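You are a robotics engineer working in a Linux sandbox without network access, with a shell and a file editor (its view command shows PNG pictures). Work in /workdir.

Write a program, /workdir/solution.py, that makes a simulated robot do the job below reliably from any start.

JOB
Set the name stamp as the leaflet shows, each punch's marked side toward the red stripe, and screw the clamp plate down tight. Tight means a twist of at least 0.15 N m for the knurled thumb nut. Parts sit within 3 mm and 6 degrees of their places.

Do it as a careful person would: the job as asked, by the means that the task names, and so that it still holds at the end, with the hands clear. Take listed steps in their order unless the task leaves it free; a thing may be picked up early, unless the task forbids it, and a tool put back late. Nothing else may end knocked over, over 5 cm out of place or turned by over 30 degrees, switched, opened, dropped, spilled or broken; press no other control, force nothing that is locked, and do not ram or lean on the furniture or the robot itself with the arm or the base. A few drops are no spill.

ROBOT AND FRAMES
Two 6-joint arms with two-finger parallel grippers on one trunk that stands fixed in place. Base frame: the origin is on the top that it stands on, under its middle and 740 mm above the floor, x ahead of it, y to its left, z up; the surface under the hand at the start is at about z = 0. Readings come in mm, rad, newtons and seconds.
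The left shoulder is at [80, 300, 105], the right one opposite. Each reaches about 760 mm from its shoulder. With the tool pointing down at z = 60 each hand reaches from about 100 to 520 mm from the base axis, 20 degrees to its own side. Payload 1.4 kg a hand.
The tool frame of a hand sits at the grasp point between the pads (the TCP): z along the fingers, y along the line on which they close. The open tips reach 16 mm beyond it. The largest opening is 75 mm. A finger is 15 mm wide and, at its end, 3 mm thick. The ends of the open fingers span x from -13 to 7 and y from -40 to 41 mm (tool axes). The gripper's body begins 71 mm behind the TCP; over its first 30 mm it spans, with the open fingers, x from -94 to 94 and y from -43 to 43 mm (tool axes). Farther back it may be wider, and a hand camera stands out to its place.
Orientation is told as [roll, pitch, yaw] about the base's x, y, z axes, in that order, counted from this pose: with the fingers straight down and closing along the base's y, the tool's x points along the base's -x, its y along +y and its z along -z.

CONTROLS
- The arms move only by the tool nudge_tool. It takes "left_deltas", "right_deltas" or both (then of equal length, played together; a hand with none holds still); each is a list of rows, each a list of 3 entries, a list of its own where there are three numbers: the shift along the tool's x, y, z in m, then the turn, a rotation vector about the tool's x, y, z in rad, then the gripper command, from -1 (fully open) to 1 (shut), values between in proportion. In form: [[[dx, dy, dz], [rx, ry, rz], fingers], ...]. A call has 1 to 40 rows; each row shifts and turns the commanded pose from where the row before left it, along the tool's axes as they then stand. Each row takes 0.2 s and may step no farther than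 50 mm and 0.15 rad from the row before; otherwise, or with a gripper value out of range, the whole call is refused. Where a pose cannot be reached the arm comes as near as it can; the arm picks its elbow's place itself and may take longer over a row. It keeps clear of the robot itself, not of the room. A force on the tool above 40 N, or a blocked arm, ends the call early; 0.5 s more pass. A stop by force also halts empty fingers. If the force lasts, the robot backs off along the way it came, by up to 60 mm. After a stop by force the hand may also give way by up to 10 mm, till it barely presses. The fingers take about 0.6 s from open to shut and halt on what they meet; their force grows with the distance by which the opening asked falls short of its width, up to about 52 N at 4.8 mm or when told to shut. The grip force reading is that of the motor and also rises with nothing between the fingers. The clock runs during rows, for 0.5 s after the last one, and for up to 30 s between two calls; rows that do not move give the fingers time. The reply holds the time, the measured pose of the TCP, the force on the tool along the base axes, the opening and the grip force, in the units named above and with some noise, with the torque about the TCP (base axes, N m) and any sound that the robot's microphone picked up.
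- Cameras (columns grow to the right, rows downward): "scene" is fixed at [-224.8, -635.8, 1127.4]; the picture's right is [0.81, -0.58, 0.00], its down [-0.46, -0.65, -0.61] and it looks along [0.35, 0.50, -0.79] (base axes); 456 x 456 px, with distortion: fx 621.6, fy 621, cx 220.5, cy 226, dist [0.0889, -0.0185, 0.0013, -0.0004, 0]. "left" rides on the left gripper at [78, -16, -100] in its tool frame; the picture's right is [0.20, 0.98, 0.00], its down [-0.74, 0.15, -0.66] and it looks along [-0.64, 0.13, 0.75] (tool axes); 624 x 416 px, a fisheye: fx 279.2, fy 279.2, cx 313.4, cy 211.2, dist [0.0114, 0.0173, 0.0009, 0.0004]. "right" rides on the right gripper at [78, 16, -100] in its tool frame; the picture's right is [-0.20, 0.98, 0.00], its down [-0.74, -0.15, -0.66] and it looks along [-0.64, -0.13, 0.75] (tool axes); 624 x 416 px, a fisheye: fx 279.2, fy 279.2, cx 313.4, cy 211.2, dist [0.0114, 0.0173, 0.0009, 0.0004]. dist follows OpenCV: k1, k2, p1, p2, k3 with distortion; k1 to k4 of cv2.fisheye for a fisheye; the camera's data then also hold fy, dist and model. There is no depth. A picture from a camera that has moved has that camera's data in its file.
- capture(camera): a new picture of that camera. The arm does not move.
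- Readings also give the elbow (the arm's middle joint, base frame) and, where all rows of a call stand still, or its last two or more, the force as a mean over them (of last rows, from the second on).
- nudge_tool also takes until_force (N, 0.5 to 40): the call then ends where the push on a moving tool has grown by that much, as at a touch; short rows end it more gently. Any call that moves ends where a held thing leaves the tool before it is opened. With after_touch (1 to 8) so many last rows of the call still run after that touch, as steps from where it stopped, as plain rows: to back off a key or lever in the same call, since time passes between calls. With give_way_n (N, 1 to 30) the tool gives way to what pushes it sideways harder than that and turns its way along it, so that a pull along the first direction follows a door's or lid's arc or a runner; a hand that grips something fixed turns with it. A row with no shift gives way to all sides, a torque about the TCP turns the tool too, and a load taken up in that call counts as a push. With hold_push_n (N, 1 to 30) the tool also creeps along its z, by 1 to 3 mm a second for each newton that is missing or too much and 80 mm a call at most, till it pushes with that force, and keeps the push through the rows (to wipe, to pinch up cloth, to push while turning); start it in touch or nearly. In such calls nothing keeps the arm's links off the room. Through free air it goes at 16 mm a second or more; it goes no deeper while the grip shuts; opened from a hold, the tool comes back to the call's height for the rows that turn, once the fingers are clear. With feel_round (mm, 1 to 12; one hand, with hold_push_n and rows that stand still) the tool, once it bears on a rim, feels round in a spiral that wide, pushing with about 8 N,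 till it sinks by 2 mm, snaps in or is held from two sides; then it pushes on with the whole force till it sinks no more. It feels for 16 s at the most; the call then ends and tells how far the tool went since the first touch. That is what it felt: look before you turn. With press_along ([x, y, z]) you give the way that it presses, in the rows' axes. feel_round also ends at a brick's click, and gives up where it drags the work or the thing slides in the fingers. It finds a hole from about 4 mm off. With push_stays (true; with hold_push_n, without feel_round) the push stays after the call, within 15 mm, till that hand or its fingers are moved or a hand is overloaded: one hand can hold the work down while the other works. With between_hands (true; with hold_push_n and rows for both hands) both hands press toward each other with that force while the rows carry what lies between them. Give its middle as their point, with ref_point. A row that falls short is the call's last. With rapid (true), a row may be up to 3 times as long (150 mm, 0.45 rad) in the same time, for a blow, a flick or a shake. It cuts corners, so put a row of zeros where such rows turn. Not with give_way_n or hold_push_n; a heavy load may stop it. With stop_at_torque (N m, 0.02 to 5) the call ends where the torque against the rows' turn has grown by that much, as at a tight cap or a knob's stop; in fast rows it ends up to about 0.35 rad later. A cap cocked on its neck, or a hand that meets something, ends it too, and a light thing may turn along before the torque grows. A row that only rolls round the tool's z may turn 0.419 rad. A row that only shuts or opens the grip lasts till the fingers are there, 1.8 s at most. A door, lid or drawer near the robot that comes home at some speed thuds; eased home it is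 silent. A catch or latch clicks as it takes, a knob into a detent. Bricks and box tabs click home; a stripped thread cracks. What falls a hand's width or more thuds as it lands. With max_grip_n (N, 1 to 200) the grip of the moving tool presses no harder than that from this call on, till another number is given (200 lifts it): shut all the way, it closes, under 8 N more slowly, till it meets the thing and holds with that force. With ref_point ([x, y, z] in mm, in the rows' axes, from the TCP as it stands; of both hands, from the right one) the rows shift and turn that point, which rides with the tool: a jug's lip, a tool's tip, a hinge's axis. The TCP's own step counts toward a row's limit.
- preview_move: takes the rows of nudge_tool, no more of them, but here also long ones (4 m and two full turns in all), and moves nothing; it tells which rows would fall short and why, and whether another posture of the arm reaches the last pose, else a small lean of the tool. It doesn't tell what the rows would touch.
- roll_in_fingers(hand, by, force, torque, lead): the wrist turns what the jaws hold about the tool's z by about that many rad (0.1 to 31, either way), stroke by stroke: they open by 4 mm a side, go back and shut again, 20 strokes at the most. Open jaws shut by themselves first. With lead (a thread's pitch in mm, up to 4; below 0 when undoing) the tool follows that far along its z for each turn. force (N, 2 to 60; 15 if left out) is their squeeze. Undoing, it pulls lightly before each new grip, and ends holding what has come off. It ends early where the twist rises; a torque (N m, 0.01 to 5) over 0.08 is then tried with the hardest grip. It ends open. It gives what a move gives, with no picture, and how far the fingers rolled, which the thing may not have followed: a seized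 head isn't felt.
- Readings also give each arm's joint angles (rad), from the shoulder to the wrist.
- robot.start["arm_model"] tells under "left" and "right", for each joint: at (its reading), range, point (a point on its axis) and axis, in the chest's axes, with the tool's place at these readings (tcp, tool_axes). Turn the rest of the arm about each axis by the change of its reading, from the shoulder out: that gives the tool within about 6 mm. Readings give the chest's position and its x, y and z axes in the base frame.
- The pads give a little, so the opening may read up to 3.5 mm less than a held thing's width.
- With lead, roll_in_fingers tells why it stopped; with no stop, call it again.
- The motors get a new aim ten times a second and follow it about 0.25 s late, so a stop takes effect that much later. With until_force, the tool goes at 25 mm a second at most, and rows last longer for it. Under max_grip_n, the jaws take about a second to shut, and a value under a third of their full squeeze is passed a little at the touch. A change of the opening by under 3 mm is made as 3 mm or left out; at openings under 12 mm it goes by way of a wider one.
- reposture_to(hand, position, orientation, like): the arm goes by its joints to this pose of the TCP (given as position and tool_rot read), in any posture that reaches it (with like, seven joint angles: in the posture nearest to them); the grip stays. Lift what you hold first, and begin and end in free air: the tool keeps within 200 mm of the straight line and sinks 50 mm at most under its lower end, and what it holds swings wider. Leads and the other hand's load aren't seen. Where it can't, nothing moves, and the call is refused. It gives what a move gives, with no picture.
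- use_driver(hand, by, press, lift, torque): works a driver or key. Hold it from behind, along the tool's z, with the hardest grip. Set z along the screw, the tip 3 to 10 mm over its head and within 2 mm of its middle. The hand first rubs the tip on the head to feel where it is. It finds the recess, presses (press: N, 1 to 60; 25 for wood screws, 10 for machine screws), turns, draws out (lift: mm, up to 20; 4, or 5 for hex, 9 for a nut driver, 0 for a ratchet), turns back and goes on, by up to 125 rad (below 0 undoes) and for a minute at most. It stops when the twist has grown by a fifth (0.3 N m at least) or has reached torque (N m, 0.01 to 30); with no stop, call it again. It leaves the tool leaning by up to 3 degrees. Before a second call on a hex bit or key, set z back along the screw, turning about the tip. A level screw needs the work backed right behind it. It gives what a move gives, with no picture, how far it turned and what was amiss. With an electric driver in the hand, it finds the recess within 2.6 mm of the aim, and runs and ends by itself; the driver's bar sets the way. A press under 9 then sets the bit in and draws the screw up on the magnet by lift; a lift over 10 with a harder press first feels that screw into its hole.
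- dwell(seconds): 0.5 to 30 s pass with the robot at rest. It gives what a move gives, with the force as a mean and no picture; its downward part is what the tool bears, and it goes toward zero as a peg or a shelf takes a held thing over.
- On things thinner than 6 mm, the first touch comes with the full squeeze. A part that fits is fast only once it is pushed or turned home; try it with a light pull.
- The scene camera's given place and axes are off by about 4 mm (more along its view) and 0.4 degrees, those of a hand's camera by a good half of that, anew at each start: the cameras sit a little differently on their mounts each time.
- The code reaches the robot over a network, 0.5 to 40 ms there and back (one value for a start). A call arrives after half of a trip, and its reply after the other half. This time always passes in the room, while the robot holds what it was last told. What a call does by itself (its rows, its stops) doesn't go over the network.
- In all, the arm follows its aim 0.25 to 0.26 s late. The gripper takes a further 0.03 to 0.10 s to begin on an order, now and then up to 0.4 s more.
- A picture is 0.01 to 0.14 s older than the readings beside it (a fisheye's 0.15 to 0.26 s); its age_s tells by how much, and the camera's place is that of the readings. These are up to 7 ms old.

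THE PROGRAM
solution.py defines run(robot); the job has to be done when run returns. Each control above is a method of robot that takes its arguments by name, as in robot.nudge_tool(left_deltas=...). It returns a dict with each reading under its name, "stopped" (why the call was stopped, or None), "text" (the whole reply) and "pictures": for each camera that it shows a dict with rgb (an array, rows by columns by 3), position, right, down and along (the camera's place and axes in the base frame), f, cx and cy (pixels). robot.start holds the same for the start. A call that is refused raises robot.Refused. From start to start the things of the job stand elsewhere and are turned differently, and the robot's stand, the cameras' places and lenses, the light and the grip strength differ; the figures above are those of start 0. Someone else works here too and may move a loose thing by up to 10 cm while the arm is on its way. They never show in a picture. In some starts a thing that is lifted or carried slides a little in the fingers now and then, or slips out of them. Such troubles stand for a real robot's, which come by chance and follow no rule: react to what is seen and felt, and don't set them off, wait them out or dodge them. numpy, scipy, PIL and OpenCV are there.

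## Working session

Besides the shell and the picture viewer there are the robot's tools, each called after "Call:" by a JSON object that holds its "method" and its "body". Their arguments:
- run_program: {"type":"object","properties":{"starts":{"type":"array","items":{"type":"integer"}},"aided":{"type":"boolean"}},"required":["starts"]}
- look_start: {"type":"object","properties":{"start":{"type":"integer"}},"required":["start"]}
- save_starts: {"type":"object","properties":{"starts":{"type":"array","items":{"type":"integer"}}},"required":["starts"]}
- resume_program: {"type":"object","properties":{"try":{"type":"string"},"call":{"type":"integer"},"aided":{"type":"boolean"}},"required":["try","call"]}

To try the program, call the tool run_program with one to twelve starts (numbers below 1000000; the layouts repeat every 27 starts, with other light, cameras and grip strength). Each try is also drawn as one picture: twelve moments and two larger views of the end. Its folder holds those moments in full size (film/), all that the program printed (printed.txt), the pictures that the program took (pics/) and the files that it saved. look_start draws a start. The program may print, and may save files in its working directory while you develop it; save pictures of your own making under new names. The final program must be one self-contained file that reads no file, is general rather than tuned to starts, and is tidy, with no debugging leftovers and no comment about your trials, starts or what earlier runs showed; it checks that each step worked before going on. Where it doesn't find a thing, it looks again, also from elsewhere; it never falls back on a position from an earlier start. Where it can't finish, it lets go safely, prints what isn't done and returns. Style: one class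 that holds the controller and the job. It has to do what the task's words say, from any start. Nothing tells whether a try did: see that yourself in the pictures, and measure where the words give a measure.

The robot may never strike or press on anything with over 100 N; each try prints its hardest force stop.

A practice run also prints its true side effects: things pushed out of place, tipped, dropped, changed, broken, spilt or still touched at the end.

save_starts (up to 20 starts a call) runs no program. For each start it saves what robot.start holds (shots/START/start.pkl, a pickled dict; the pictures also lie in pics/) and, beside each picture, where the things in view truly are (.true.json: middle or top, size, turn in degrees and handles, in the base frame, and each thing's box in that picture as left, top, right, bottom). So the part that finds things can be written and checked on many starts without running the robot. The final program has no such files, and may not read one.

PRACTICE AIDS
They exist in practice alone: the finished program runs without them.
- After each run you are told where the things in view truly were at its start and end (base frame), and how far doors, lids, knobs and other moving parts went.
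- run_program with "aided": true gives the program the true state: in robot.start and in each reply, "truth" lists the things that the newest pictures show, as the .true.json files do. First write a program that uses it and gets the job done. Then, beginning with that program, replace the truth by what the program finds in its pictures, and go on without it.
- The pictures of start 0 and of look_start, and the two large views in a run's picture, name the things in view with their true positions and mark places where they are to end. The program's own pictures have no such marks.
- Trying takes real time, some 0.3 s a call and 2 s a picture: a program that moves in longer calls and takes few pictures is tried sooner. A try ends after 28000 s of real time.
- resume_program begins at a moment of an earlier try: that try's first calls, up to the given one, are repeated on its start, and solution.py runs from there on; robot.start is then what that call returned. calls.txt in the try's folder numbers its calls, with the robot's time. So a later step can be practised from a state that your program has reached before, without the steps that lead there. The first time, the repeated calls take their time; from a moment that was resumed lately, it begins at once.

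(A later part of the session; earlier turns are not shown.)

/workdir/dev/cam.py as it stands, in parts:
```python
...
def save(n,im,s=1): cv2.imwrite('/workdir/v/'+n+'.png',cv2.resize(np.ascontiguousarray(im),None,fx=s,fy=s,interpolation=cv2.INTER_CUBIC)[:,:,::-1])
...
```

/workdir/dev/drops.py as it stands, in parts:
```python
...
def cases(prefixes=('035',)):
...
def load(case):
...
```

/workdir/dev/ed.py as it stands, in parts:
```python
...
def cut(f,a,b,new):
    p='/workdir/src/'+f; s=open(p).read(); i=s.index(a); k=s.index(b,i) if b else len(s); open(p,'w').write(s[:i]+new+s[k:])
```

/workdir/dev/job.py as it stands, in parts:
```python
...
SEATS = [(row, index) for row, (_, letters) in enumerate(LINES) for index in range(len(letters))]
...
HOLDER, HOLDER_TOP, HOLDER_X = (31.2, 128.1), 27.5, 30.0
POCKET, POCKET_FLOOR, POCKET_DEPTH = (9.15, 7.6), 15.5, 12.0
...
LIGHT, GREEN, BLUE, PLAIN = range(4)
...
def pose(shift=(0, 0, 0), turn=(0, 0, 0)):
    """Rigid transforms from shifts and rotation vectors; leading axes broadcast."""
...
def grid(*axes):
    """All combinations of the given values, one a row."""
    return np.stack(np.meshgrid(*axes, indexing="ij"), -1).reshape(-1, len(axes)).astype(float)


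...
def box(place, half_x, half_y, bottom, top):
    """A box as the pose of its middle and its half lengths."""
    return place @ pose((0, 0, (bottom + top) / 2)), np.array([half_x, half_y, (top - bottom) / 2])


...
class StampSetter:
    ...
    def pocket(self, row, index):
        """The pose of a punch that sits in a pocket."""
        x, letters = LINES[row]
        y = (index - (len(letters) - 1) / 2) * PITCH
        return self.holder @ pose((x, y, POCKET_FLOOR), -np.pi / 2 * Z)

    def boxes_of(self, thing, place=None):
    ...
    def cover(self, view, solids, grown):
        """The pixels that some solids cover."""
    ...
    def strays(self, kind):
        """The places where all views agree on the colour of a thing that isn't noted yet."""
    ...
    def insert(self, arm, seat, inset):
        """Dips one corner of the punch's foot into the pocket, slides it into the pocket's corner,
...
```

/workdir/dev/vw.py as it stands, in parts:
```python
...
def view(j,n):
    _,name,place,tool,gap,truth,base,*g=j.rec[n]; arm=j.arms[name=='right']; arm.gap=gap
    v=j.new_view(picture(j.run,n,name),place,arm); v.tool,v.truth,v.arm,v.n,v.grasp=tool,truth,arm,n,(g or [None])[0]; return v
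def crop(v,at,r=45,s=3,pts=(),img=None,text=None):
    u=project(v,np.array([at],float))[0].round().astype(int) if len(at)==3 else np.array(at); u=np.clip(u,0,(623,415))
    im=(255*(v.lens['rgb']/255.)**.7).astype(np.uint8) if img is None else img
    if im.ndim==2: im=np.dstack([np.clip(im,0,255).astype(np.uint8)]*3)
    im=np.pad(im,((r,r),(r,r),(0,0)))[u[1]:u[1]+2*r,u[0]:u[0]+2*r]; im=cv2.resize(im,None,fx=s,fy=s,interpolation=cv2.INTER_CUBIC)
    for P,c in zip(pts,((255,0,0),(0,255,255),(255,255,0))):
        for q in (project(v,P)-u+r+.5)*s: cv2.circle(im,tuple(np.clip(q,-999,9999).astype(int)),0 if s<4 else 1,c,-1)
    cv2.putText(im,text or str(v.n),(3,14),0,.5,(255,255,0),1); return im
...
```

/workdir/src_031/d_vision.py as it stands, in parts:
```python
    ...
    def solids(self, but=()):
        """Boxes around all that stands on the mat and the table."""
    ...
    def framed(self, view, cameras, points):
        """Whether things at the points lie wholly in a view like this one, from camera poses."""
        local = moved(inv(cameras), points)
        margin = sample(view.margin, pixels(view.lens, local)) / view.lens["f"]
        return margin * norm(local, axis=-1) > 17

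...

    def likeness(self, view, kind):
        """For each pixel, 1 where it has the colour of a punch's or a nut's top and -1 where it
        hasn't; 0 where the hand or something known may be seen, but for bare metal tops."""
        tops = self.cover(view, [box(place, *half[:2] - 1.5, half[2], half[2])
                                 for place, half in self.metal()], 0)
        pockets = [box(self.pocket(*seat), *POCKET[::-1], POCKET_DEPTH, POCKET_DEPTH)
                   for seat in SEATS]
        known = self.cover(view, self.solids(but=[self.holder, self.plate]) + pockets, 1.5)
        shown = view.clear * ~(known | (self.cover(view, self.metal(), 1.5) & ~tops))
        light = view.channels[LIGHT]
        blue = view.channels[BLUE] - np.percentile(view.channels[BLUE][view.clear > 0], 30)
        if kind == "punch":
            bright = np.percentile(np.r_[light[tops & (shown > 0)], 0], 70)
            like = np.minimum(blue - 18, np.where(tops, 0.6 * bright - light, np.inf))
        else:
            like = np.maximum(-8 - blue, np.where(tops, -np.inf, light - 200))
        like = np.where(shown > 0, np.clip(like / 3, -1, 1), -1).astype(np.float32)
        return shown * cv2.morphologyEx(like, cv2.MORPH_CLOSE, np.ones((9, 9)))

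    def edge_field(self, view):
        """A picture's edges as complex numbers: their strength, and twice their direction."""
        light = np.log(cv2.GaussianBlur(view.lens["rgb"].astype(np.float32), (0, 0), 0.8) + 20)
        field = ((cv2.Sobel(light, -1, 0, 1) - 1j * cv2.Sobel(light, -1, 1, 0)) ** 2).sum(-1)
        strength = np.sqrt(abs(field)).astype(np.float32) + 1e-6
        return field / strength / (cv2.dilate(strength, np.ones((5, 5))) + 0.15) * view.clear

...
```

```bash
cd /workdir && cat > dev/t_c.py <<'EOF'
import sys; sys.path.insert(0,'dev')
from drops import *
cs=[c for c in cases(['035','031']) if (c[0][-3:],c[2]) in (('135',409),('140',246),('147',391),('151',401),('156',434),('158',579),('159',671),('114',502),('142',463),('136',524))]
tiles=[]
for c in cs:
    j,lost,new=load(c)
    at=new[0][0]
    for v in sorted(j.views,key=lambda v:norm(v.pose[:3,3]-at))[:2]:
        rgb=cv2.GaussianBlur(v.lens['rgb'].astype(np.float32),(0,0),1.0)
        seated=[s for t in j.things if t.seat for s in j.boxes_of(t)]
        P=j.cover(v,seated,-1.5); Pg=j.cover(v,seated+[box(pose(at),22,22,-15,15)],2)
        pockets=[box(j.pocket(*s),*POCKET[::-1],POCKET_DEPTH,POCKET_DEPTH) for s in SEATS]
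        K=j.cover(v,pockets,0)&~Pg
        T=j.cover(v,[box(j.holder,*np.subtract(HOLDER,2),HOLDER_TOP,HOLDER_TOP)],0)&~Pg&~j.cover(v,pockets,1.5)
        R,G,B=rgb.transpose(2,0,1); ch=200*(B-R)/(B+R+20); L=(R+B)/2; ok=v.clear>0
        q=lambda a,m:np.percentile(np.r_[a[m&ok],[] if (m&ok).any() else [0]],[5,25,50,75,95]).round().astype(int)
        c0=np.median(ch[T&ok]) if (T&ok).any() else 0
        print(c[0][-3:],v.n,'c0 %.0f'%c0,'punch',q(ch-c0,P),q(L,P),'pocket',q(ch-c0,K),q(L,K),'top',q(ch-c0,T),q(L,T))
        tiles+=[crop(v,at,55,2,text='%s %d'%(c[0][-3:],v.n)),crop(v,at,55,2,img=(ch-c0)*6+100)]
cam.save('a',cam.grid(tiles,8))
EOF
python3 dev/t_c.py
```

```text
114 515 c0 -16 punch [-2  0  4  8 12] [ 24  55  88 125 185] pocket [ 1  4  7 11 13] [207 229 243 248 250] top [-1  0  0  1 11] [108 164 190 224 249]
114 512 c0 -16 punch [-1  1  3  8 12] [ 37  60  88 134 198] pocket [-1  0  0  0  1] [ 92 141 171 178 187] top [-1  0  0  0  1] [121 140 152 168 195]
135 414 c0 -5 punch [ 0  4  5  8 11] [ 46  89 118 186 239] pocket [-1 -1  0  0  4] [121 174 225 244 252] top [-2 -1  0  0  3] [177 204 231 246 252]
135 412 c0 -5 punch [ 0  2  5  9 11] [ 31  74 102 162 223] pocket [-2 -1 -1  0  1] [ 62  84 126 160 185] top [-2 -1  0  0  1] [144 177 200 229 245]
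136 531 c0 -11 punch [-2  0  3  8 12] [ 17  43  71 106 186] pocket [-3 -1 -1  0  0] [ 54 105 146 186 209] top [-3 -1  0  1  1] [110 131 157 186 209]
136 533 c0 -6 punch [-7 -2  0  3  6] [ 30  59 111 149 196] pocket [-9 -4 -2  3  7] [ 62 132 190 222 233] top [-6 -3  0  5  8] [173 204 221 231 235]
140 251 c0 -3 punch [-1  2  5 10 13] [ 30  51  82 131 192] pocket [0 0 0 1 3] [ 69 100 142 154 166] top [-1  0  0  0  1] [124 133 145 176 192]
140 249 c0 -1 punch [ 0  2  5  8 11] [ 43  88 114 170 222] pocket [-2 -2 -1  0  1] [113 163 213 250 254] top [-3 -2  0  1  1] [160 195 251 254 255]
142 466 c0 -18 punch [ 0  2  4  7 11] [ 35  68  90 136 198] pocket [-2  0  0  0  1] [112 136 168 177 183] top [-1  0  0  0  1] [132 148 164 176 196]
142 470 c0 -17 punch [-1  1  3  6  9] [ 27  80 104 149 200] pocket [-6 -4 -3  0  1] [ 60  69  98 141 178] top [-2 -1  0  2 11] [162 190 219 236 247]
147 396 c0 -2 punch [ 0  3  5  8 11] [ 38  76 124 173 214] pocket [-2 -1 -1  0  0] [ 76 116 176 211 228] top [-2 -1  0  1  2] [169 193 224 237 247]
147 398 c0 1 punch [-3  0  3  6  9] [ 34  65 113 156 201] pocket [0 0 0 0 0] [0 0 0 0 0] top [-2 -1  0  1  1] [202 225 232 233 234]
151 404 c0 -5 punch [-1  2  6 10 13] [ 15  47  69  95 170] pocket [-1  0  0  0  2] [ 55  86 108 154 209] top [-1  0  0  0  1] [117 158 178 193 234]
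151 408 c0 -5 punch [-2  1  7 10 13] [ 12  35  55  79 137] pocket [-2 -1 -1  0  1] [ 35  58  98 146 171] top [-1  0  0  1  4] [158 187 206 238 254]
156 439 c0 -0 punch [-4 -1  2  8 11] [ 35  57  88 123 198] pocket [-1 -1  0  0  2] [100 144 180 192 201] top [-1  0  0  0  1] [166 178 200 218 238]
156 437 c0 -1 punch [-1  2  6  9 12] [ 44  94 119 168 208] pocket [0 1 1 1 2] [100 180 221 237 248] top [-2 -1  0  1  2] [162 195 209 237 252]
158 586 c0 -16 punch [-1  0  6 12 15] [ 20  58  75 132 195] pocket [0 0 0 0 0] [0 0 0 0 0] top [-1  0  0  0  1] [128 156 174 198 222]
158 590 c0 -14 punch [ 0  1  4  9 12] [ 41  78 104 164 211] pocket [1 1 2 2 2] [116 185 192 202 221] top [-1 -1  0  1  2] [156 178 201 216 227]
159 674 c0 0 punch [-1  1  7 11 14] [ 43  80 114 169 223] pocket [0 0 0 0 0] [0 0 0 0 0] top [-1  0  0  0  1] [166 192 221 237 253]
159 680 c0 -0 punch [-2  2  8 13 17] [ 15  43  92 134 207] pocket [0 0 0 0 0] [0 0 0 0 0] top [0 0 0 0 0] [186 241 253 254 255]
```

View /workdir/v/a.png

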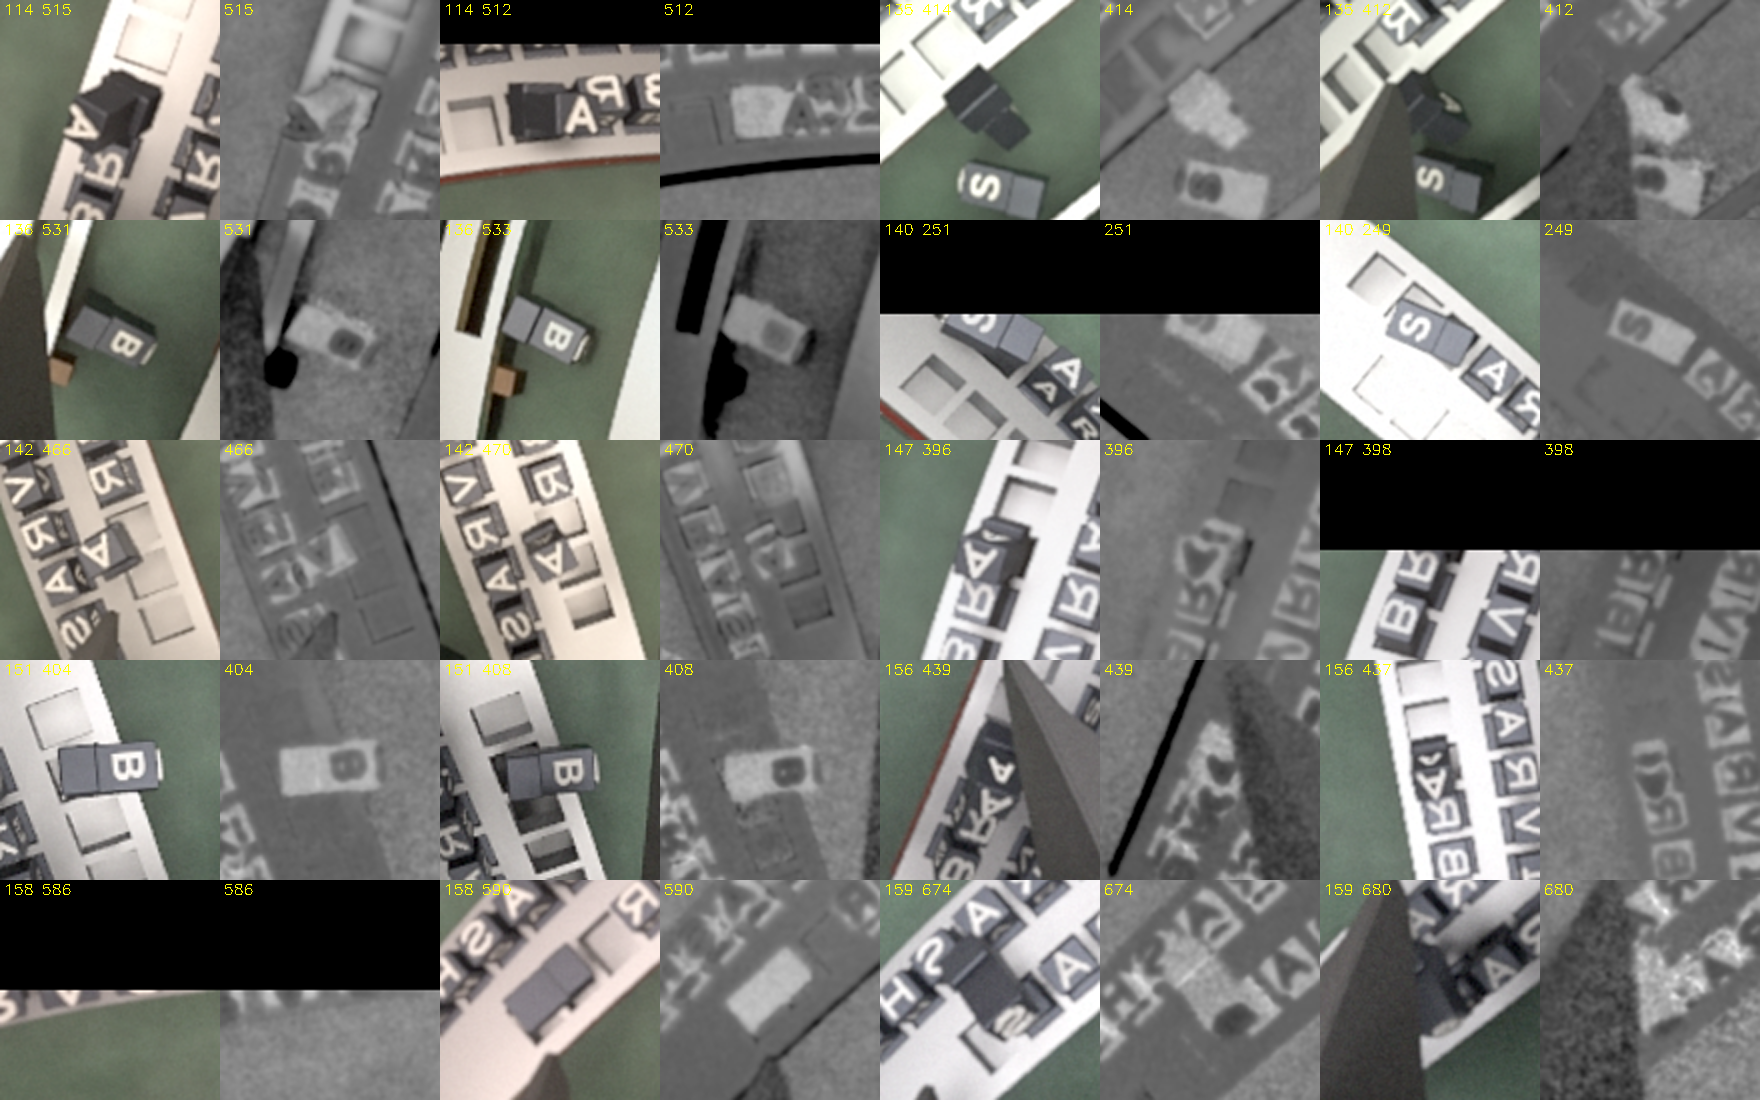

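```bash
cd /workdir && python3 - <<'EOF'
import sys; sys.path.insert(0,'dev')
from ed import *
cut('d_vision.py','    def likeness(self, view, kind):','    def edge_field(self, view):','''    def likeness(self, view, kind):
        """For each pixel, 1 where it has the colour of a punch or of a nut's top and -1 where it
        hasn't; 0 where the hand or a known thing is seen. A punch is bluer than the metal."""
        metal = self.cover(view, self.metal(), 1.5)
        shown = view.clear * ~self.cover(view, self.solids(but=[self.holder, self.plate]), 1.5)
        light, green, blue = view.channels[:PLAIN]
        tint = cv2.GaussianBlur(green + blue, (0, 0), 1)
        blue = blue - np.percentile(blue[view.clear > 0], 30)
        if kind == "punch":
            bare = metal & (shown > 0) & (abs(green) < 12) & (abs(light - 165) < 65)
            bluer = tint - (np.median(tint[bare]) if bare.sum() > 200 else np.inf)
            like = np.minimum(blue - 18, np.where(metal, np.minimum(2 * bluer - 9, 170 - light), 3))
        else:
            like = np.maximum(-8 - blue, np.where(metal, -np.inf, light - 200))
        like = np.where(shown > 0, np.clip(like / 3, -1, 1), -1).astype(np.float32)
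        return shown * cv2.morphologyEx(like, cv2.MORPH_CLOSE, np.ones((9, 9)))

''')
EOF
sh build.sh; cat > dev/t_c.py <<'EOF'
import sys; sys.path.insert(0,'dev')
from drops import *
cs=[c for c in cases(['035','031']) if (c[0][-3:],c[2]) in (('135',409),('140',246),('147',391),('151',401),('156',434),('158',579),('159',671),('114',502),('142',463),('136',312))]
tiles=[]
for c in cs:
    j,lost,new=load(c)
    at=new[0][0]
    j.strays('punch'); print(c,at)
    vs=[v for v in j.views if j.framed(v,v.pose,at[None])[0]]
    for v in (sorted(vs,key=lambda v:norm(v.pose[:3,3]-at))*2)[:2]:
        tiles+=[crop(v,at,100,1,text='%s %d'%(c[0][-3:],v.n)),crop(v,at,100,1,img=j.likeness(v,'punch')*127+128)]
cam.save('a',cam.grid(tiles,8))
EOF
python3 dev/t_c.py
```

```text
strays punch []
('031_start114', 14, 502, 515) [11. -3. 42.]
strays punch [([-14.0, 3.0], 62)]
('035_start135', 15, 409, 418) [-13.   2.  25.]
strays punch [([44.0, 54.0], 95)]
('035_start136', 10, 312, 321) [44. 56. 35.]
strays punch [([41.0, 36.0], 108)]
('035_start140', 8, 246, 253) [42. 37. 34.]
strays punch []
('035_start142', 16, 463, 470) [23.  6. 43.]
strays punch [([14.0, 1.0], 30)]
('035_start147', 15, 391, 398) [13. -3. 39.]
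strays punch [([12.0, -20.0], 48)]
('035_start151', 12, 401, 410) [  5. -17.  35.]
strays punch []
('035_start156', 15, 434, 441) [13. -3. 39.]
strays punch [([16.0, 23.0], 97)]
('035_start158', 16, 579, 590) [16. 26. 33.]
strays punch [([28.0, 22.0], 32)]
('035_start159', 19, 671, 680) [24. 22. 50.]
```

View /workdir/v/a.png

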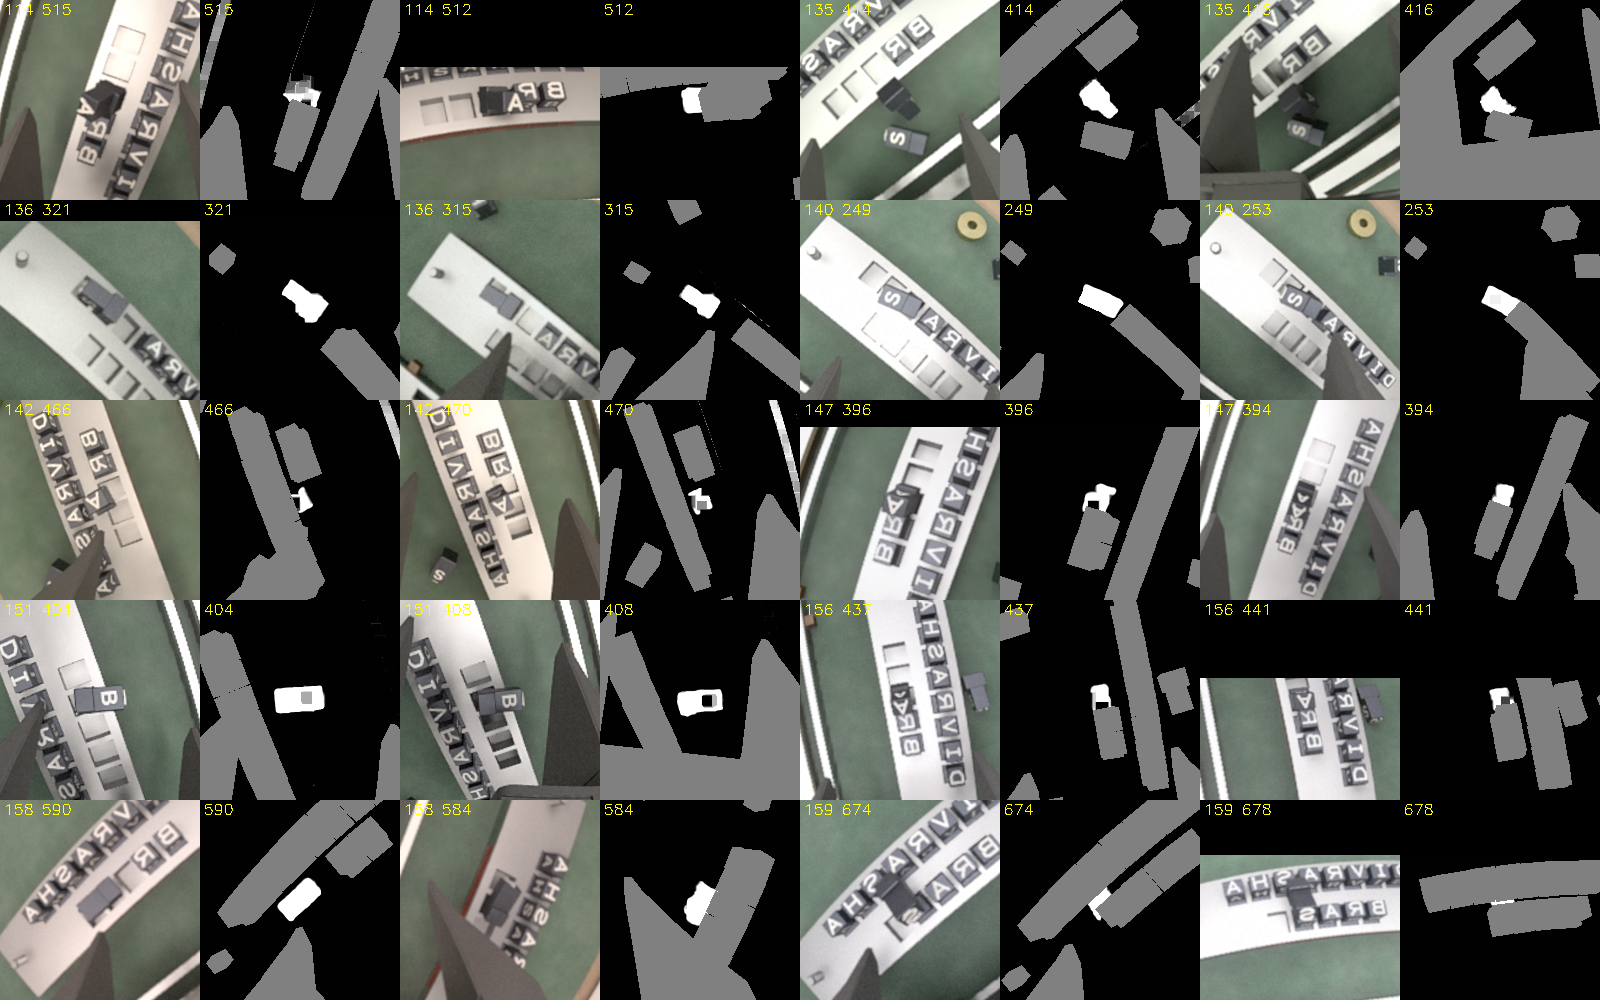

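```bash
cd /workdir && wc -l src/*.py && cat build.sh && cat src/d_vision.py
```

```text
   115 src/a_head.py
   270 src/b_geometry.py
   190 src/c_motion.py
   451 src/d_vision.py
   103 src/e_room.py
   282 src/f_search.py
   340 src/g_handle.py
   280 src/h_job.py
  2031 total
# usage: sh build.sh [dev [SCENARIO_FILE] | final]
cd /workdir; cat src/[a-z]_*.py > dev/job.py
if [ "$1" = dev ]; then cat dev/job.py dev/harness.py $2 > solution.py; fi
if [ "$1" = final ]; then grep -v '# DBG$' dev/job.py | cat -s > /tmp/s.py; python3 dev/tidy.py; fi
python3 -m py_compile dev/job.py solution.py

    # What stands where

    def metal(self):
        return [box(self.holder, *HOLDER, 0, HOLDER_TOP), *self.boxes_of(self.plate)]

    def ground(self, points):
        """The height of the table, the mat, the holder or the plate at given places."""
        heights = np.zeros(points.shape[:-1])
        for place, half in [box(np.eye(4), *np.add(MAT, 1), 0, MAT_TOP), *self.metal()]:
            inside = (abs((points - place[:3, 3])[..., :2] @ place[:2, :2]) < half[:2]).all(-1)
            heights = np.where(inside, place[2, 3] + half[2], heights)
        return heights

    def pocket(self, row, index):
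        """The pose of a punch that sits in a pocket."""
        x, letters = LINES[row]
        y = (index - (len(letters) - 1) / 2) * PITCH
        return self.holder @ pose((x, y, POCKET_FLOOR), -np.pi / 2 * Z)

    def boxes_of(self, thing, place=None):
        place = thing.pose if place is None else place
        if thing.kind == "punch":
            return [box(place, *FOOT), box(place, *SHANK[:3], 31)]
        if thing.kind == "plate":
            return [box(place, *PLATE, 0, PLATE_THICK)]
        return [box(place @ turned(Z, angle), NUT_RADIUS, 0.6 * NUT_RADIUS, 0, NUT_HIGH)
                for angle in np.pi / 3 * np.arange(3)]

    def trunk(self):
        """Boxes around the robot's mast and the feet of its arms."""
        solids = [box(self.base, 52, 52, 0, 90), box(self.base, 32, 32, 0, 600)]
        for arm in self.arms:
            foot = self.base @ arm.foot
            solids += [box(foot, 38, 102, 0, 5), box(foot, 45, 45, 0, 150)]
        return solids

    def solids(self, but=()):
        """Boxes around all that stands on the mat and the table."""
        solids = self.trunk()
        for side in (1, -1):
            solids += [box(self.holder @ pose((0, side * STUD_Y, 0)), 4, 4, 28, STUD_TOP),
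                       box(pose((PLATE_X, side * 90, 0)), 42, 7, 0, REST_TOP)]
        if not any(self.holder is other for other in but):
            solids.append(box(self.holder, *HOLDER, 0, HOLDER_TOP))
        for thing in [self.plate, *self.things]:
            if not any(thing is other for other in but):
                solids += self.boxes_of(thing)
        return solids

    def hidden(self, view, points, solids, grown=0.0):
        """Which points lie behind or in one of the solids, seen from the camera."""
        eye, hit = view.pose[:3, 3], np.zeros(len(points), bool)
        rays = (points - eye).astype(np.float32)
        for place, half in solids:
            start = (eye - place[:3, 3]) @ place[:3, :3]
            along = place[:3, :3].T.astype(np.float32) @ rays.T + 1e-6
            a, b = ((side * (half + grown) - start)[:, None].astype(np.float32) / along
                    for side in (-1, 1))
            enter, leave = np.minimum(a, b).max(0), np.maximum(a, b).min(0)
            hit |= (enter < leave) & (enter < 0.995) & (leave > 0)
        return hit

    # Pictures

    def hand_points(self, gap, step):
        """Points on the hand in the tool frame, one array for each convex piece."""
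        pieces = [(piece + gap / 2 * Y) * (1, side, 1)
                  for piece in skin(FINGER, step) for side in (1, -1)]
        return pieces + skin(PALM, 2 * step) + skin(WRIST, 2 * step)

    def new_view(self, picture, place, arm=None):
        """A picture made ready for measuring, with the hand's own pixels masked."""
        rgb = cv2.GaussianBlur(picture["rgb"].astype(np.float32), (0, 0), 0.6)
        hand = np.zeros(rgb.shape[:2], np.uint8)
        if arm:
            for piece in self.hand_points(arm.gap, 6):
                outline = pixels(picture, moved(inv(arm.camera), piece)).round().astype(np.int32)
                cv2.fillConvexPoly(hand, cv2.convexHull(outline), 1)
            grey = np.median(rgb[ndimage.binary_erosion(hand, iterations=8)], axis=0) + 5
            rgb *= grey.mean() / grey
        red, green, blue = rgb.transpose(2, 0, 1)
        light, top = (red + blue) / 2, np.maximum(np.maximum(red, green), blue)
        colour = (np.maximum(red, green) - np.minimum(red, blue)) / (top + 20)
        lit = cv2.erode((cv2.blur(top, (5, 5)) > 6).astype(np.float32), np.ones((9, 9)))
        clear = lit * (1 - cv2.dilate(hand, np.ones((3, 3))))
        margin = cv2.distanceTransform(np.pad(clear, 1).astype(np.uint8), cv2.DIST_L2, 5)
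        return SimpleNamespace(
            lens=picture, pose=place, lit=lit, clear=clear, margin=margin[1:-1, 1:-1],
            channels=np.array([light, 200 * (green - red) / (green + red + 20),
                               200 * (blue - green) / (blue + green + 20),
                               200 * colour + np.maximum(light - 85, 0) / 1.5]))

    def framed(self, view, cameras, points):
        """Whether things at the points lie wholly in a view like this one, from camera poses."""
        local = moved(inv(cameras), points)
        margin = sample(view.margin, pixels(view.lens, local)) / view.lens["f"]
        return margin * norm(local, axis=-1) > 17

    def find_edges(self, view, edges, change, reach):
        """Searches across each edge point, so many pixels to both sides, for the steepest rise.
        Gives the pixels, the search directions, which points are in view and which were found."""
        at, ahead, aside = (project(view, moved(change, edges[:, :3] + step / 2))
                            for step in (0, edges[:, 3:6], edges[:, 6:9]))
        across = (ahead - at)[:, ::-1] * (1, -1)
        across *= (np.sign(((aside - at) * across).sum(1)) / (norm(across, axis=1) + 1e-9))[:, None]
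        steps = np.arange(-reach - 1, reach + 1.1, 0.5)
        line = at[:, None] + steps[:, None] * across[:, None]
        where = np.broadcast_arrays(edges[:, 9:10], line[..., 1], line[..., 0])
        profile = ndimage.map_coordinates(view.channels, where, order=1, mode="nearest")
        rise = 2 * ndimage.gaussian_filter1d(profile, 1.5, order=1) * sample(view.clear, line)
        peak = rise[:, 2:-2].argmax(1) + 2
        before, best, after = (rise[np.arange(len(peak)), peak + i] for i in (-1, 0, 1))
        bend = 2 * best - before - after + 1e-6
        offset = steps[peak] + np.clip((after - before) / bend, -2, 2) / 4
        seen = sample(view.clear, at) > 0.99
        found = seen & (best > 5) & (best >= before) & (best >= after)
        return at + offset[:, None] * across, across, seen, found

    def align(self, view, edges, pivot, doubt, reaches, six=np.zeros(6)):
        """Fits edges to a picture by a twist about the pivot, whose covariance is the doubt."""
        to_pivot, nudges = inv(pivot), np.vstack([np.zeros(6), 1e-4 * np.eye(6)])
        for reach in reaches:
            change = pivot @ twisted(six) @ to_pivot
            target, across, seen, found = self.find_edges(view, edges, change, reach)
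            found &= (edges[:, 10] == 0) | (reach <= 3)
            for width in np.maximum(0.5, reach / np.array([2, 3, 5])):
                at = project(view, moved(pivot @ twisted(six + nudges) @ to_pivot, edges[:, :3]))
                off = ((at - target) * across).sum(-1)
                slope = (off[1:] - off[0]) / 1e-4
                weighted = slope * found / (1 + (off[0] / width) ** 2) / max(1, reach / 3) ** 2
                left = doubt @ inv(np.eye(6) + weighted @ slope.T @ doubt)
                six = left @ weighted @ (six @ slope - off[0])
        good = found & (abs(off[0]) < 1.2)
        return SimpleNamespace(change=pivot @ twisted(six) @ to_pivot, doubt=left, seen=seen,
                               good=good, share=good.sum() / max(seen.sum(), 10))

    def placed(self, edges, place):
        turn = place[:3, :3].T
        return np.hstack([moved(place, edges[:, :3]), edges[:, 3:6] @ turn, edges[:, 6:9] @ turn,
                          edges[:, 9:]])

    def mat_edges(self, view):
        edges = rectangle(MAT_TOP * Z, MAT, 1, GREEN, 4, step=8)
        edges[((view.pose[:3, 3] - edges[:, :3]) * edges[:, 6:9]).sum(1) < 0, 2] = FELT_BOTTOM
        return edges

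    def holder_edges(self, view):
        """The holder's outline, and those rims of empty pockets whose wall faces the camera."""
        taken = [thing.seat for thing in self.things]
        edges = [self.placed(rectangle(HOLDER_TOP * Z, HOLDER, 1, LIGHT, 2), self.holder)]
        mouth = rectangle(POCKET_DEPTH * Z, POCKET[::-1], -1, LIGHT, 2.5, fine=True)
        for seat in (seat for seat in SEATS if seat not in taken):
            rim = self.placed(mouth, self.pocket(*seat))
            sight = rim[:, :3] - view.pose[:3, 3]
            edges.append(rim[(sight * rim[:, 6:9]).sum(1) > (sight ** 2).sum(1) / 700])
        return np.vstack(edges)

    def plate_edges(self, place):
        edges = [rectangle(x * X + PLATE_THICK * Z, half, -1, LIGHT, 2, fine=True)
                 for x, half in SLOTS] + [rectangle(PLATE_THICK * Z, PLATE, 1, LIGHT, 5)]
        return self.placed(np.vstack(edges), place)

    def in_sight(self, view, edges):
        inside = sample(view.lit, project(view, edges[:, :3])) > 0
        return edges[inside][~self.hidden(view, edges[inside, :3] + Z, self.solids())]

    def register(self, arm, view):
        """Finds the camera's true pose from the station's edges and calibrates the arm by it."""
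        keep = np.exp(-abs(arm.q - arm.last_look).max() / 0.3)
        fade = np.r_[np.ones(30), np.full(6, keep)]
        arm.model, arm.last_look = arm.model * fade, arm.q
        drift = np.diag(ARM_SPREAD ** 2 * (1.0001 - fade ** 2))
        arm.doubt = arm.doubt * np.outer(fade, fade) + drift
        models = arm.model + np.vstack([np.zeros(36), 1e-4 * np.eye(36)])
        cameras = self.tool(arm, model=models) @ arm.camera
        view.pose = cameras[0]
        slope = twist(inv(cameras[1:]) @ view.pose).T / 1e-4
        doubt = slope @ arm.doubt @ slope.T
        fixed = self.in_sight(view, np.vstack([self.mat_edges(view), self.holder_edges(view)]))
        edges = fixed
        if self.plate_is_landmark:
            edges = np.vstack([fixed, self.in_sight(view, self.plate_edges(self.plate.pose))])
        fit = self.align(view, edges, view.pose, doubt, (7, 3, 2))
        wider = arm.doubt + np.diag(ARM_SPREAD ** 2) / 30
        wide = slope @ wider @ slope.T
        for guess in self.random.multivariate_normal(np.zeros(6), wide, 6 if arm.looks > 2 else 16):
            if fit.share > 0.85 or fit.seen.sum() < 30:
                break
            other = self.align(view, edges, view.pose, wide, (30, 20, 14, 7, 3, 2), guess)
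            if other.share > fit.share + 0.1:
                fit, doubt, arm.doubt = other, wide, wider
        good, seen = (np.add.reduceat(np.r_[part, 0], [0, len(fixed)])
                      for part in (fit.good, fit.seen))
        if good[0] > 0.75 * seen[0] > 40 and good[1] < 0.3 * seen[1] and seen[1] > 60:
            self.plate_is_landmark = False
            if not self.plate.seat:
                self.lost.append(self.plate)
            return self.register(arm, view)
        view.sure = fit.share > (0.6 if arm.looks else 0.8) and fit.good.sum() > 25
        view.fit, fit.six = fit, twist(inv(view.pose) @ fit.change @ view.pose)  # DBG
        if view.sure:
            gain = arm.doubt @ slope.T @ inv(doubt)
            arm.doubt -= gain @ (doubt - fit.doubt) @ gain.T
            seen_from = inv(fit.change) @ view.pose
            for _ in range(2):
                arm.model += gain @ twist(inv(seen_from) @ self.tool(arm) @ arm.camera)
            view.pose, arm.looks = seen_from, arm.looks + 1

    def look(self, arm):
        picture = self.robot.capture(camera=arm.name)["pictures"][arm.name]
        view = self.new_view(picture, None, arm)
        if arm.held:
            arm.held.pose = self.tool(arm) @ arm.held.grasp
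        self.register(arm, view)
        if arm.held:
            arm.held.pose = self.tool(arm) @ arm.held.grasp
        return view

    def mount_camera(self, arm):
        """Finds where the camera sits on the hand, from the open fingers in the first picture."""
        view = self.new_view(self.robot.start["pictures"][arm.name], arm.camera, arm)
        arm.window, view.clear = view, view.lit
        edges = np.vstack([edge(*((np.array([a, b]) + arm.gap / 2 * Y) * (1, side, 1)),
                                out * (1, side, 1), PLAIN, step=2)
                           for a, b, out in FINGER_EDGES for side in (1, -1)])
        fit = self.align(view, edges, np.eye(4), np.diag([5.0, 4, 6, 0, 0, 0]), (10, 5, 2))
        if fit.share > 0.45:
            arm.camera = inv(fit.change) @ arm.camera

    # Letters

    def letter_patterns(self):
        """Each letter at each turn as seen on a small disc, and the part that its face covers."""
        disc = grid(np.arange(-7, 7.1, 0.7), np.arange(-7, 7.1, 0.7), 0)
        disc = disc[norm(disc, axis=1) < 7.4]
        angles = np.radians(np.arange(0, 360, 6))
        local = moved(turned(Z, -angles), disc)
        face = np.tile((abs(local[..., :2]) < (6.8, 5.7)).all(-1), (len(STROKES), 1))
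        face = face / face.sum(1, keepdims=True)
        ink = np.vstack([stroke_image(letter, local, 0.45) for letter in STROKES])
        ink -= (ink * face).sum(1, keepdims=True)
        ink *= face / np.sqrt((ink ** 2 * face).sum(1, keepdims=True))
        return SimpleNamespace(disc=disc, angles=angles, face=face.T, ink=ink.T)

    def guess_letters(self, view, middle):
        """The letters and poses of upright punches whose faces match near a point, with their
        correlations, the best first."""
        patterns, middles = self.patterns, middle + grid(range(-2, 3), range(-2, 3), 0)
        patches = sample(view.channels[LIGHT], project(view, middles[:, None] + patterns.disc))
        spread = np.sqrt(abs(patches ** 2 @ patterns.face - (patches @ patterns.face) ** 2))
        match = (patches @ patterns.ink / (spread + 2)).reshape(len(middles), len(STROKES), -1)
        best, at = match.max(0), middles[match.argmax(0)] - FACE_Z * Z
        peaks = np.argwhere(best >= np.maximum(ndimage.maximum_filter1d(best, 9, mode="wrap"),
                                               best.max() - 0.15))
        return [(list(STROKES)[i], pose(at[i, k], patterns.angles[k] * Z), best[i, k])
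                for i, k in sorted(peaks, key=lambda peak: -best[tuple(peak)])[:6]]

    def fit_letter(self, view, letter, place):
        """Shifts and turns a punch in the plane of its face till its letter matches the picture.
        Gives the pose and the correlation."""
        points = grid(np.arange(-6.5, 6.6, 0.5), np.arange(-5.5, 5.6, 0.5), FACE_Z)
        ink = stroke_image(letter, points, 0.2 + norm(view.pose[:3, 3] - place[:3, 3]) / 900)
        nudges = twisted(np.vstack([np.zeros(6), np.diag([.2, .2, 0, 0, 0, .04])[[0, 1, 5]]]))
        for _ in range(6):
            at = project(view, moved(place @ nudges, points))
            shown = sample(view.clear, at[0]) > 0.99
            if shown.mean() < 0.35:
                return place, 0.0
            light = sample(view.channels[LIGHT], at[:, shown])
            terms = np.column_stack([*(light[0] - light[1:]), ink[shown], np.ones(shown.sum())])
            step = np.clip(np.linalg.lstsq(terms, light[0], rcond=None)[0][:3], -4, 4)
            place = place @ pose((.2 * step[0], .2 * step[1], 0), .04 * step[2] * Z)
        return place, np.corrcoef(light[0] + 1e-3 * ink[shown], ink[shown])[0, 1]

    def read_letter(self, view, middle):
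        """The letter, pose and correlation of the upright punch whose face lies near a point.
        The correlation is 0 where the face is not wholly seen."""
        letter, place, match = self.guess_letters(view, middle)[0]
        if match > 0.6:
            guesses = self.guess_letters(view, place[:3, 3] + FACE_Z * Z)
            letter, place, match = max(((letter, *self.fit_letter(view, letter, place))
                                        for letter, place, _ in guesses), key=lambda fit: fit[2])
        face = moved(place, grid((-5, 0, 5), (-5, 0, 5), FACE_Z))
        return letter, place, match * (sample(view.clear, project(view, face)).min() > 0.99)

    def face_toward(self, eye, point):
        """Where the face of an upright punch lies that the eye sees in the direction of a point."""
        def at(floor):
            return eye + (point - eye) * (floor + FACE_Z - eye[2]) / (point[2] - eye[2])

        if any(norm((self.pocket(*seat)[:3, 3] - at(POCKET_FLOOR))[:2]) < 4 for seat in SEATS):
            return at(POCKET_FLOOR)
        return at(self.ground(at(MAT_TOP)) or min(self.ground(at(0)), MAT_TOP))

    def letters_in(self, view):
        """The upright punches that a picture shows from above: letter, pose and correlation."""
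        eye, height = view.pose[:3, 3], MAT_TOP + FACE_Z
        span = min(1.4 * (eye[2] - height), 240)
        xs, ys = (np.arange(max(c - span, -half - 70), min(c + span, half + 70))
                  for c, half in zip(eye, MAT))
        points = plane(xs, ys, height)
        at = project(view, points)
        light = sample(view.channels[LIGHT], at).astype(np.float32)
        around = cv2.morphologyEx(light, cv2.MORPH_OPEN, np.ones((6, 6)))
        white = cv2.blur((light - around) / (around + 40), (10, 10))
        white = cv2.GaussianBlur(white, (0, 0), 2) * sample(view.clear, at)
        peaks = (white == cv2.dilate(white, np.ones((13, 13)))) & (white > 0.15)
        middles = points[peaks][np.argsort(-white[peaks])]
        seated = [solid for thing in self.things if thing.seat for solid in self.boxes_of(thing)]
        known = (self.hidden(view, middles, seated, 1)
                 | self.hidden(view, middles - 12 * Z, self.metal(), 1))
        found = []
        for middle in middles[~known][:24]:
            letter, place, match = self.read_letter(view, self.face_toward(eye, middle))
            if match > 0.86 and all(norm(place[:3, 3] - other[1][:3, 3]) > 8 for other in found):
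                found.append((letter, place, match))
        return found

    def side_contrast(self, view, punch, place, side):
        """How uneven a broad side of an upright punch looks; None where it isn't seen well."""
        points = moved(place, grid(range(-4, 5), side * SHANK[1], MARK_Z + np.arange(-3, 4)))
        sight, at = view.pose[:3, 3] - points[0], project(view, points)
        if (norm(sight) > 280 or side * sight @ place[:3, 1] < 0.45 * norm(sight)
                or sample(view.clear, at).min() < 0.99
                or self.hidden(view, points[::2], self.solids(but=[punch]), 1.5).any()):
            return None
        light = sample(view.channels[LIGHT], at)
        return light.std() / (light.mean() + 10)

    # Outlines

    def cover(self, view, solids, grown):
        """The pixels that some solids cover."""
        covered = np.zeros(view.clear.shape, np.uint8)
        for place, half in solids:
            long = np.eye(3)[half.argmax()]
            cuts = np.linspace(-half.max(), half.max(), int(half.max() / 25) + 2)
            for a, b in zip(cuts, cuts[1:]):
                size = half * (1 - long) + (b - a) / 2 * long + grown
                outline = project(view, corners((place @ pose((a + b) / 2 * long), size)))
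                if np.ptp(outline, axis=0).max() < 400:
                    cv2.fillConvexPoly(covered, cv2.convexHull(outline.round().astype(np.int32)), 1)
        return covered > 0

    def likeness(self, view, kind):
        """For each pixel, 1 where it has the colour of a punch or of a nut's top and -1 where it
        hasn't; 0 where the hand or a known thing is seen. A punch is bluer than the metal."""
        metal = self.cover(view, self.metal(), 1.5)
        shown = view.clear * ~self.cover(view, self.solids(but=[self.holder, self.plate]), 1.5)
        light, green, blue = view.channels[:PLAIN]
        tint = cv2.GaussianBlur(green + blue, (0, 0), 1)
        blue = blue - np.percentile(blue[view.clear > 0], 30)
        if kind == "punch":
            bare = metal & (shown > 0) & (abs(green) < 12) & (abs(light - 165) < 65)
            bluer = tint - (np.median(tint[bare]) if bare.sum() > 200 else np.inf)
            like = np.minimum(blue - 18, np.where(metal, np.minimum(2 * bluer - 9, 170 - light), 3))
        else:
            like = np.maximum(-8 - blue, np.where(metal, -np.inf, light - 200))
        like = np.where(shown > 0, np.clip(like / 3, -1, 1), -1).astype(np.float32)
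        return shown * cv2.morphologyEx(like, cv2.MORPH_CLOSE, np.ones((9, 9)))

    def edge_field(self, view):
        """A picture's edges as complex numbers: their strength, and twice their direction."""
        light = np.log(cv2.GaussianBlur(view.lens["rgb"].astype(np.float32), (0, 0), 0.8) + 20)
        field = ((cv2.Sobel(light, -1, 0, 1) - 1j * cv2.Sobel(light, -1, 1, 0)) ** 2).sum(-1)
        strength = np.sqrt(abs(field)).astype(np.float32) + 1e-6
        return field / strength / (cv2.dilate(strength, np.ones((5, 5))) + 0.15) * view.clear

    def fit_outline(self, views, kind, places, spread):
        """Moves each of some poses till the thing's edges lie on those of the pictures. Gives the
        better ones of these poses, the best first, and how well they match."""
        rows, fields = creases(kind), [self.edge_field(view) for view in views]
        points, stretches, normals = rows[:, 0], rows[:, 1], rows[:, 2:]
        for scale in (1, 1, 0.7, 0.5, 0.35, 0.25, 0.2, 0.15, 0.1):
            steps = self.random.normal(size=(len(places), max(12, 150 // len(places)), 6))
            steps[:, 0] = 0
            middles = moved(places, points).mean(1, keepdims=True)
            tried = about(middles, twisted(steps * scale * spread)) @ places[:, None]
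            scores, total = 0, 0
            for view, field in zip(views, fields):
                sight = moved(inv(places), view.pose[None, :3, 3]) - points
                facing = (sight[:, :, None] * normals).sum(-1).max(-1) > 0.1 * norm(sight, axis=-1)
                start, end = (project(view, moved(places, points + step))
                              for step in (0, stretches))
                along = ((end - start) @ (1, 1j) + 1e-6)[:, None]
                weights = facing[:, None] * abs(along)
                weights /= weights.sum(-1, keepdims=True)
                at = project(view, moved(tried, points))
                field = ndimage.gaussian_filter(field, max(3 * scale - 0.9, 0))
                scores += (weights * sample(field, at) * (abs(along) / along) ** 2).real.sum(-1)
                total += np.maximum((weights * sample(view.clear, at)).sum(-1), 0.8)
            scores /= total
            kept = len(places) if scale > 0.6 else max(8, len(places) // 2)
            order = np.argsort(-scores.max(1))[:kept]
            places, matches = tried[order, scores[order].argmax(1)], scores[order].max(1)
        return places, matches

    def refit(self, view, kind, place, spread):
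        places, matches = self.fit_outline([view], kind, np.tile(place, (16, 1, 1)), spread)
        return places[0], matches[0]

    def fit_plate(self, views, place, spread, reaches=(9, 3, 2)):
        """Fits the plate's edges to pictures. Gives its pose and the share of the edges found."""
        doubt, good, seen = np.diag(np.square(spread)), 0, 10
        for view in views:
            fit = self.align(view, self.plate_edges(place), place, doubt, reaches)
            place, doubt = fit.change @ place, fit.doubt
            good, seen = good + fit.good.sum(), seen + fit.seen.sum()
        return place, good / seen

    def measure(self, view, thing):
        """Where a picture shows a thing, near to its noted pose; None if it isn't there."""
        place = thing.pose
        if thing is self.plate:
            for spread, reaches, needed in (((2, 2, 0, 0, 0, 0.02), (9, 3, 2), 0.8),
                                            ((3, 3, 3, 0.03, 0.1, 0.02), (14, 7, 3, 2), 0.55)):
                place, match = self.fit_plate([view], thing.pose, spread, reaches)
                self.say("   measure plate", twist(inv(thing.pose) @ place) * [1, 1, 1, 57, 57, 57], round(match, 2))  # DBG
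                if match > needed:
                    return place
            return None
        if thing.letter:
            starts = pose(grid(range(-6, 7, 3), range(-6, 7, 3), 0)) @ place
            read, match = max((self.fit_letter(view, thing.letter, start) for start in starts),
                              key=lambda fit: fit[1])
            self.say("   measure letter", thing.letter, twist(inv(thing.pose) @ read) * [1, 1, 1, 57, 57, 57], round(match, 2))  # DBG
            if self.read_letter(view, read[:3, 3] + FACE_Z * Z)[2] > max(match + 0.04, 0.9):
                return None
            if match > 0.68:
                return read
            if match > 0.5:
                place = read
            elif self.troubles < 2:
                return None
        turn = 0.15 * (thing.kind == "punch")
        place, match = self.refit(view, thing.kind, place, (3, 3, 0, 0, 0, turn))
        self.say("   measure outline", thing.kind, thing.letter, twist(inv(thing.pose) @ place) * [1, 1, 1, 57, 57, 57], round(match, 2))  # DBG
        return place if match > 0.33 - 0.02 * min(self.troubles, 4) else None

    def has_slid(self, view, arm):
        """Looks whether the thing in a hand has slid down in the fingers, and notes how far."""
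        thing = arm.held
        starts = pose(np.outer(range(-18, 0), Z)) @ thing.pose
        places, matches = self.fit_outline([view], thing.kind, starts, (0.3, 0.3, 1, 0, 0, 0))
        _, as_noted = self.refit(view, thing.kind, thing.pose, (0.3, 0.3, 0.3, 0, 0, 0))
        slid = matches[0] > as_noted + 0.12
        if slid:
            self.say("   slid", (places[0] - thing.pose)[:3, 3], "%.2f" % matches[0])  # DBG
            thing.pose, thing.grasp = places[0], inv(self.tool(arm)) @ places[0]
        return slid
```

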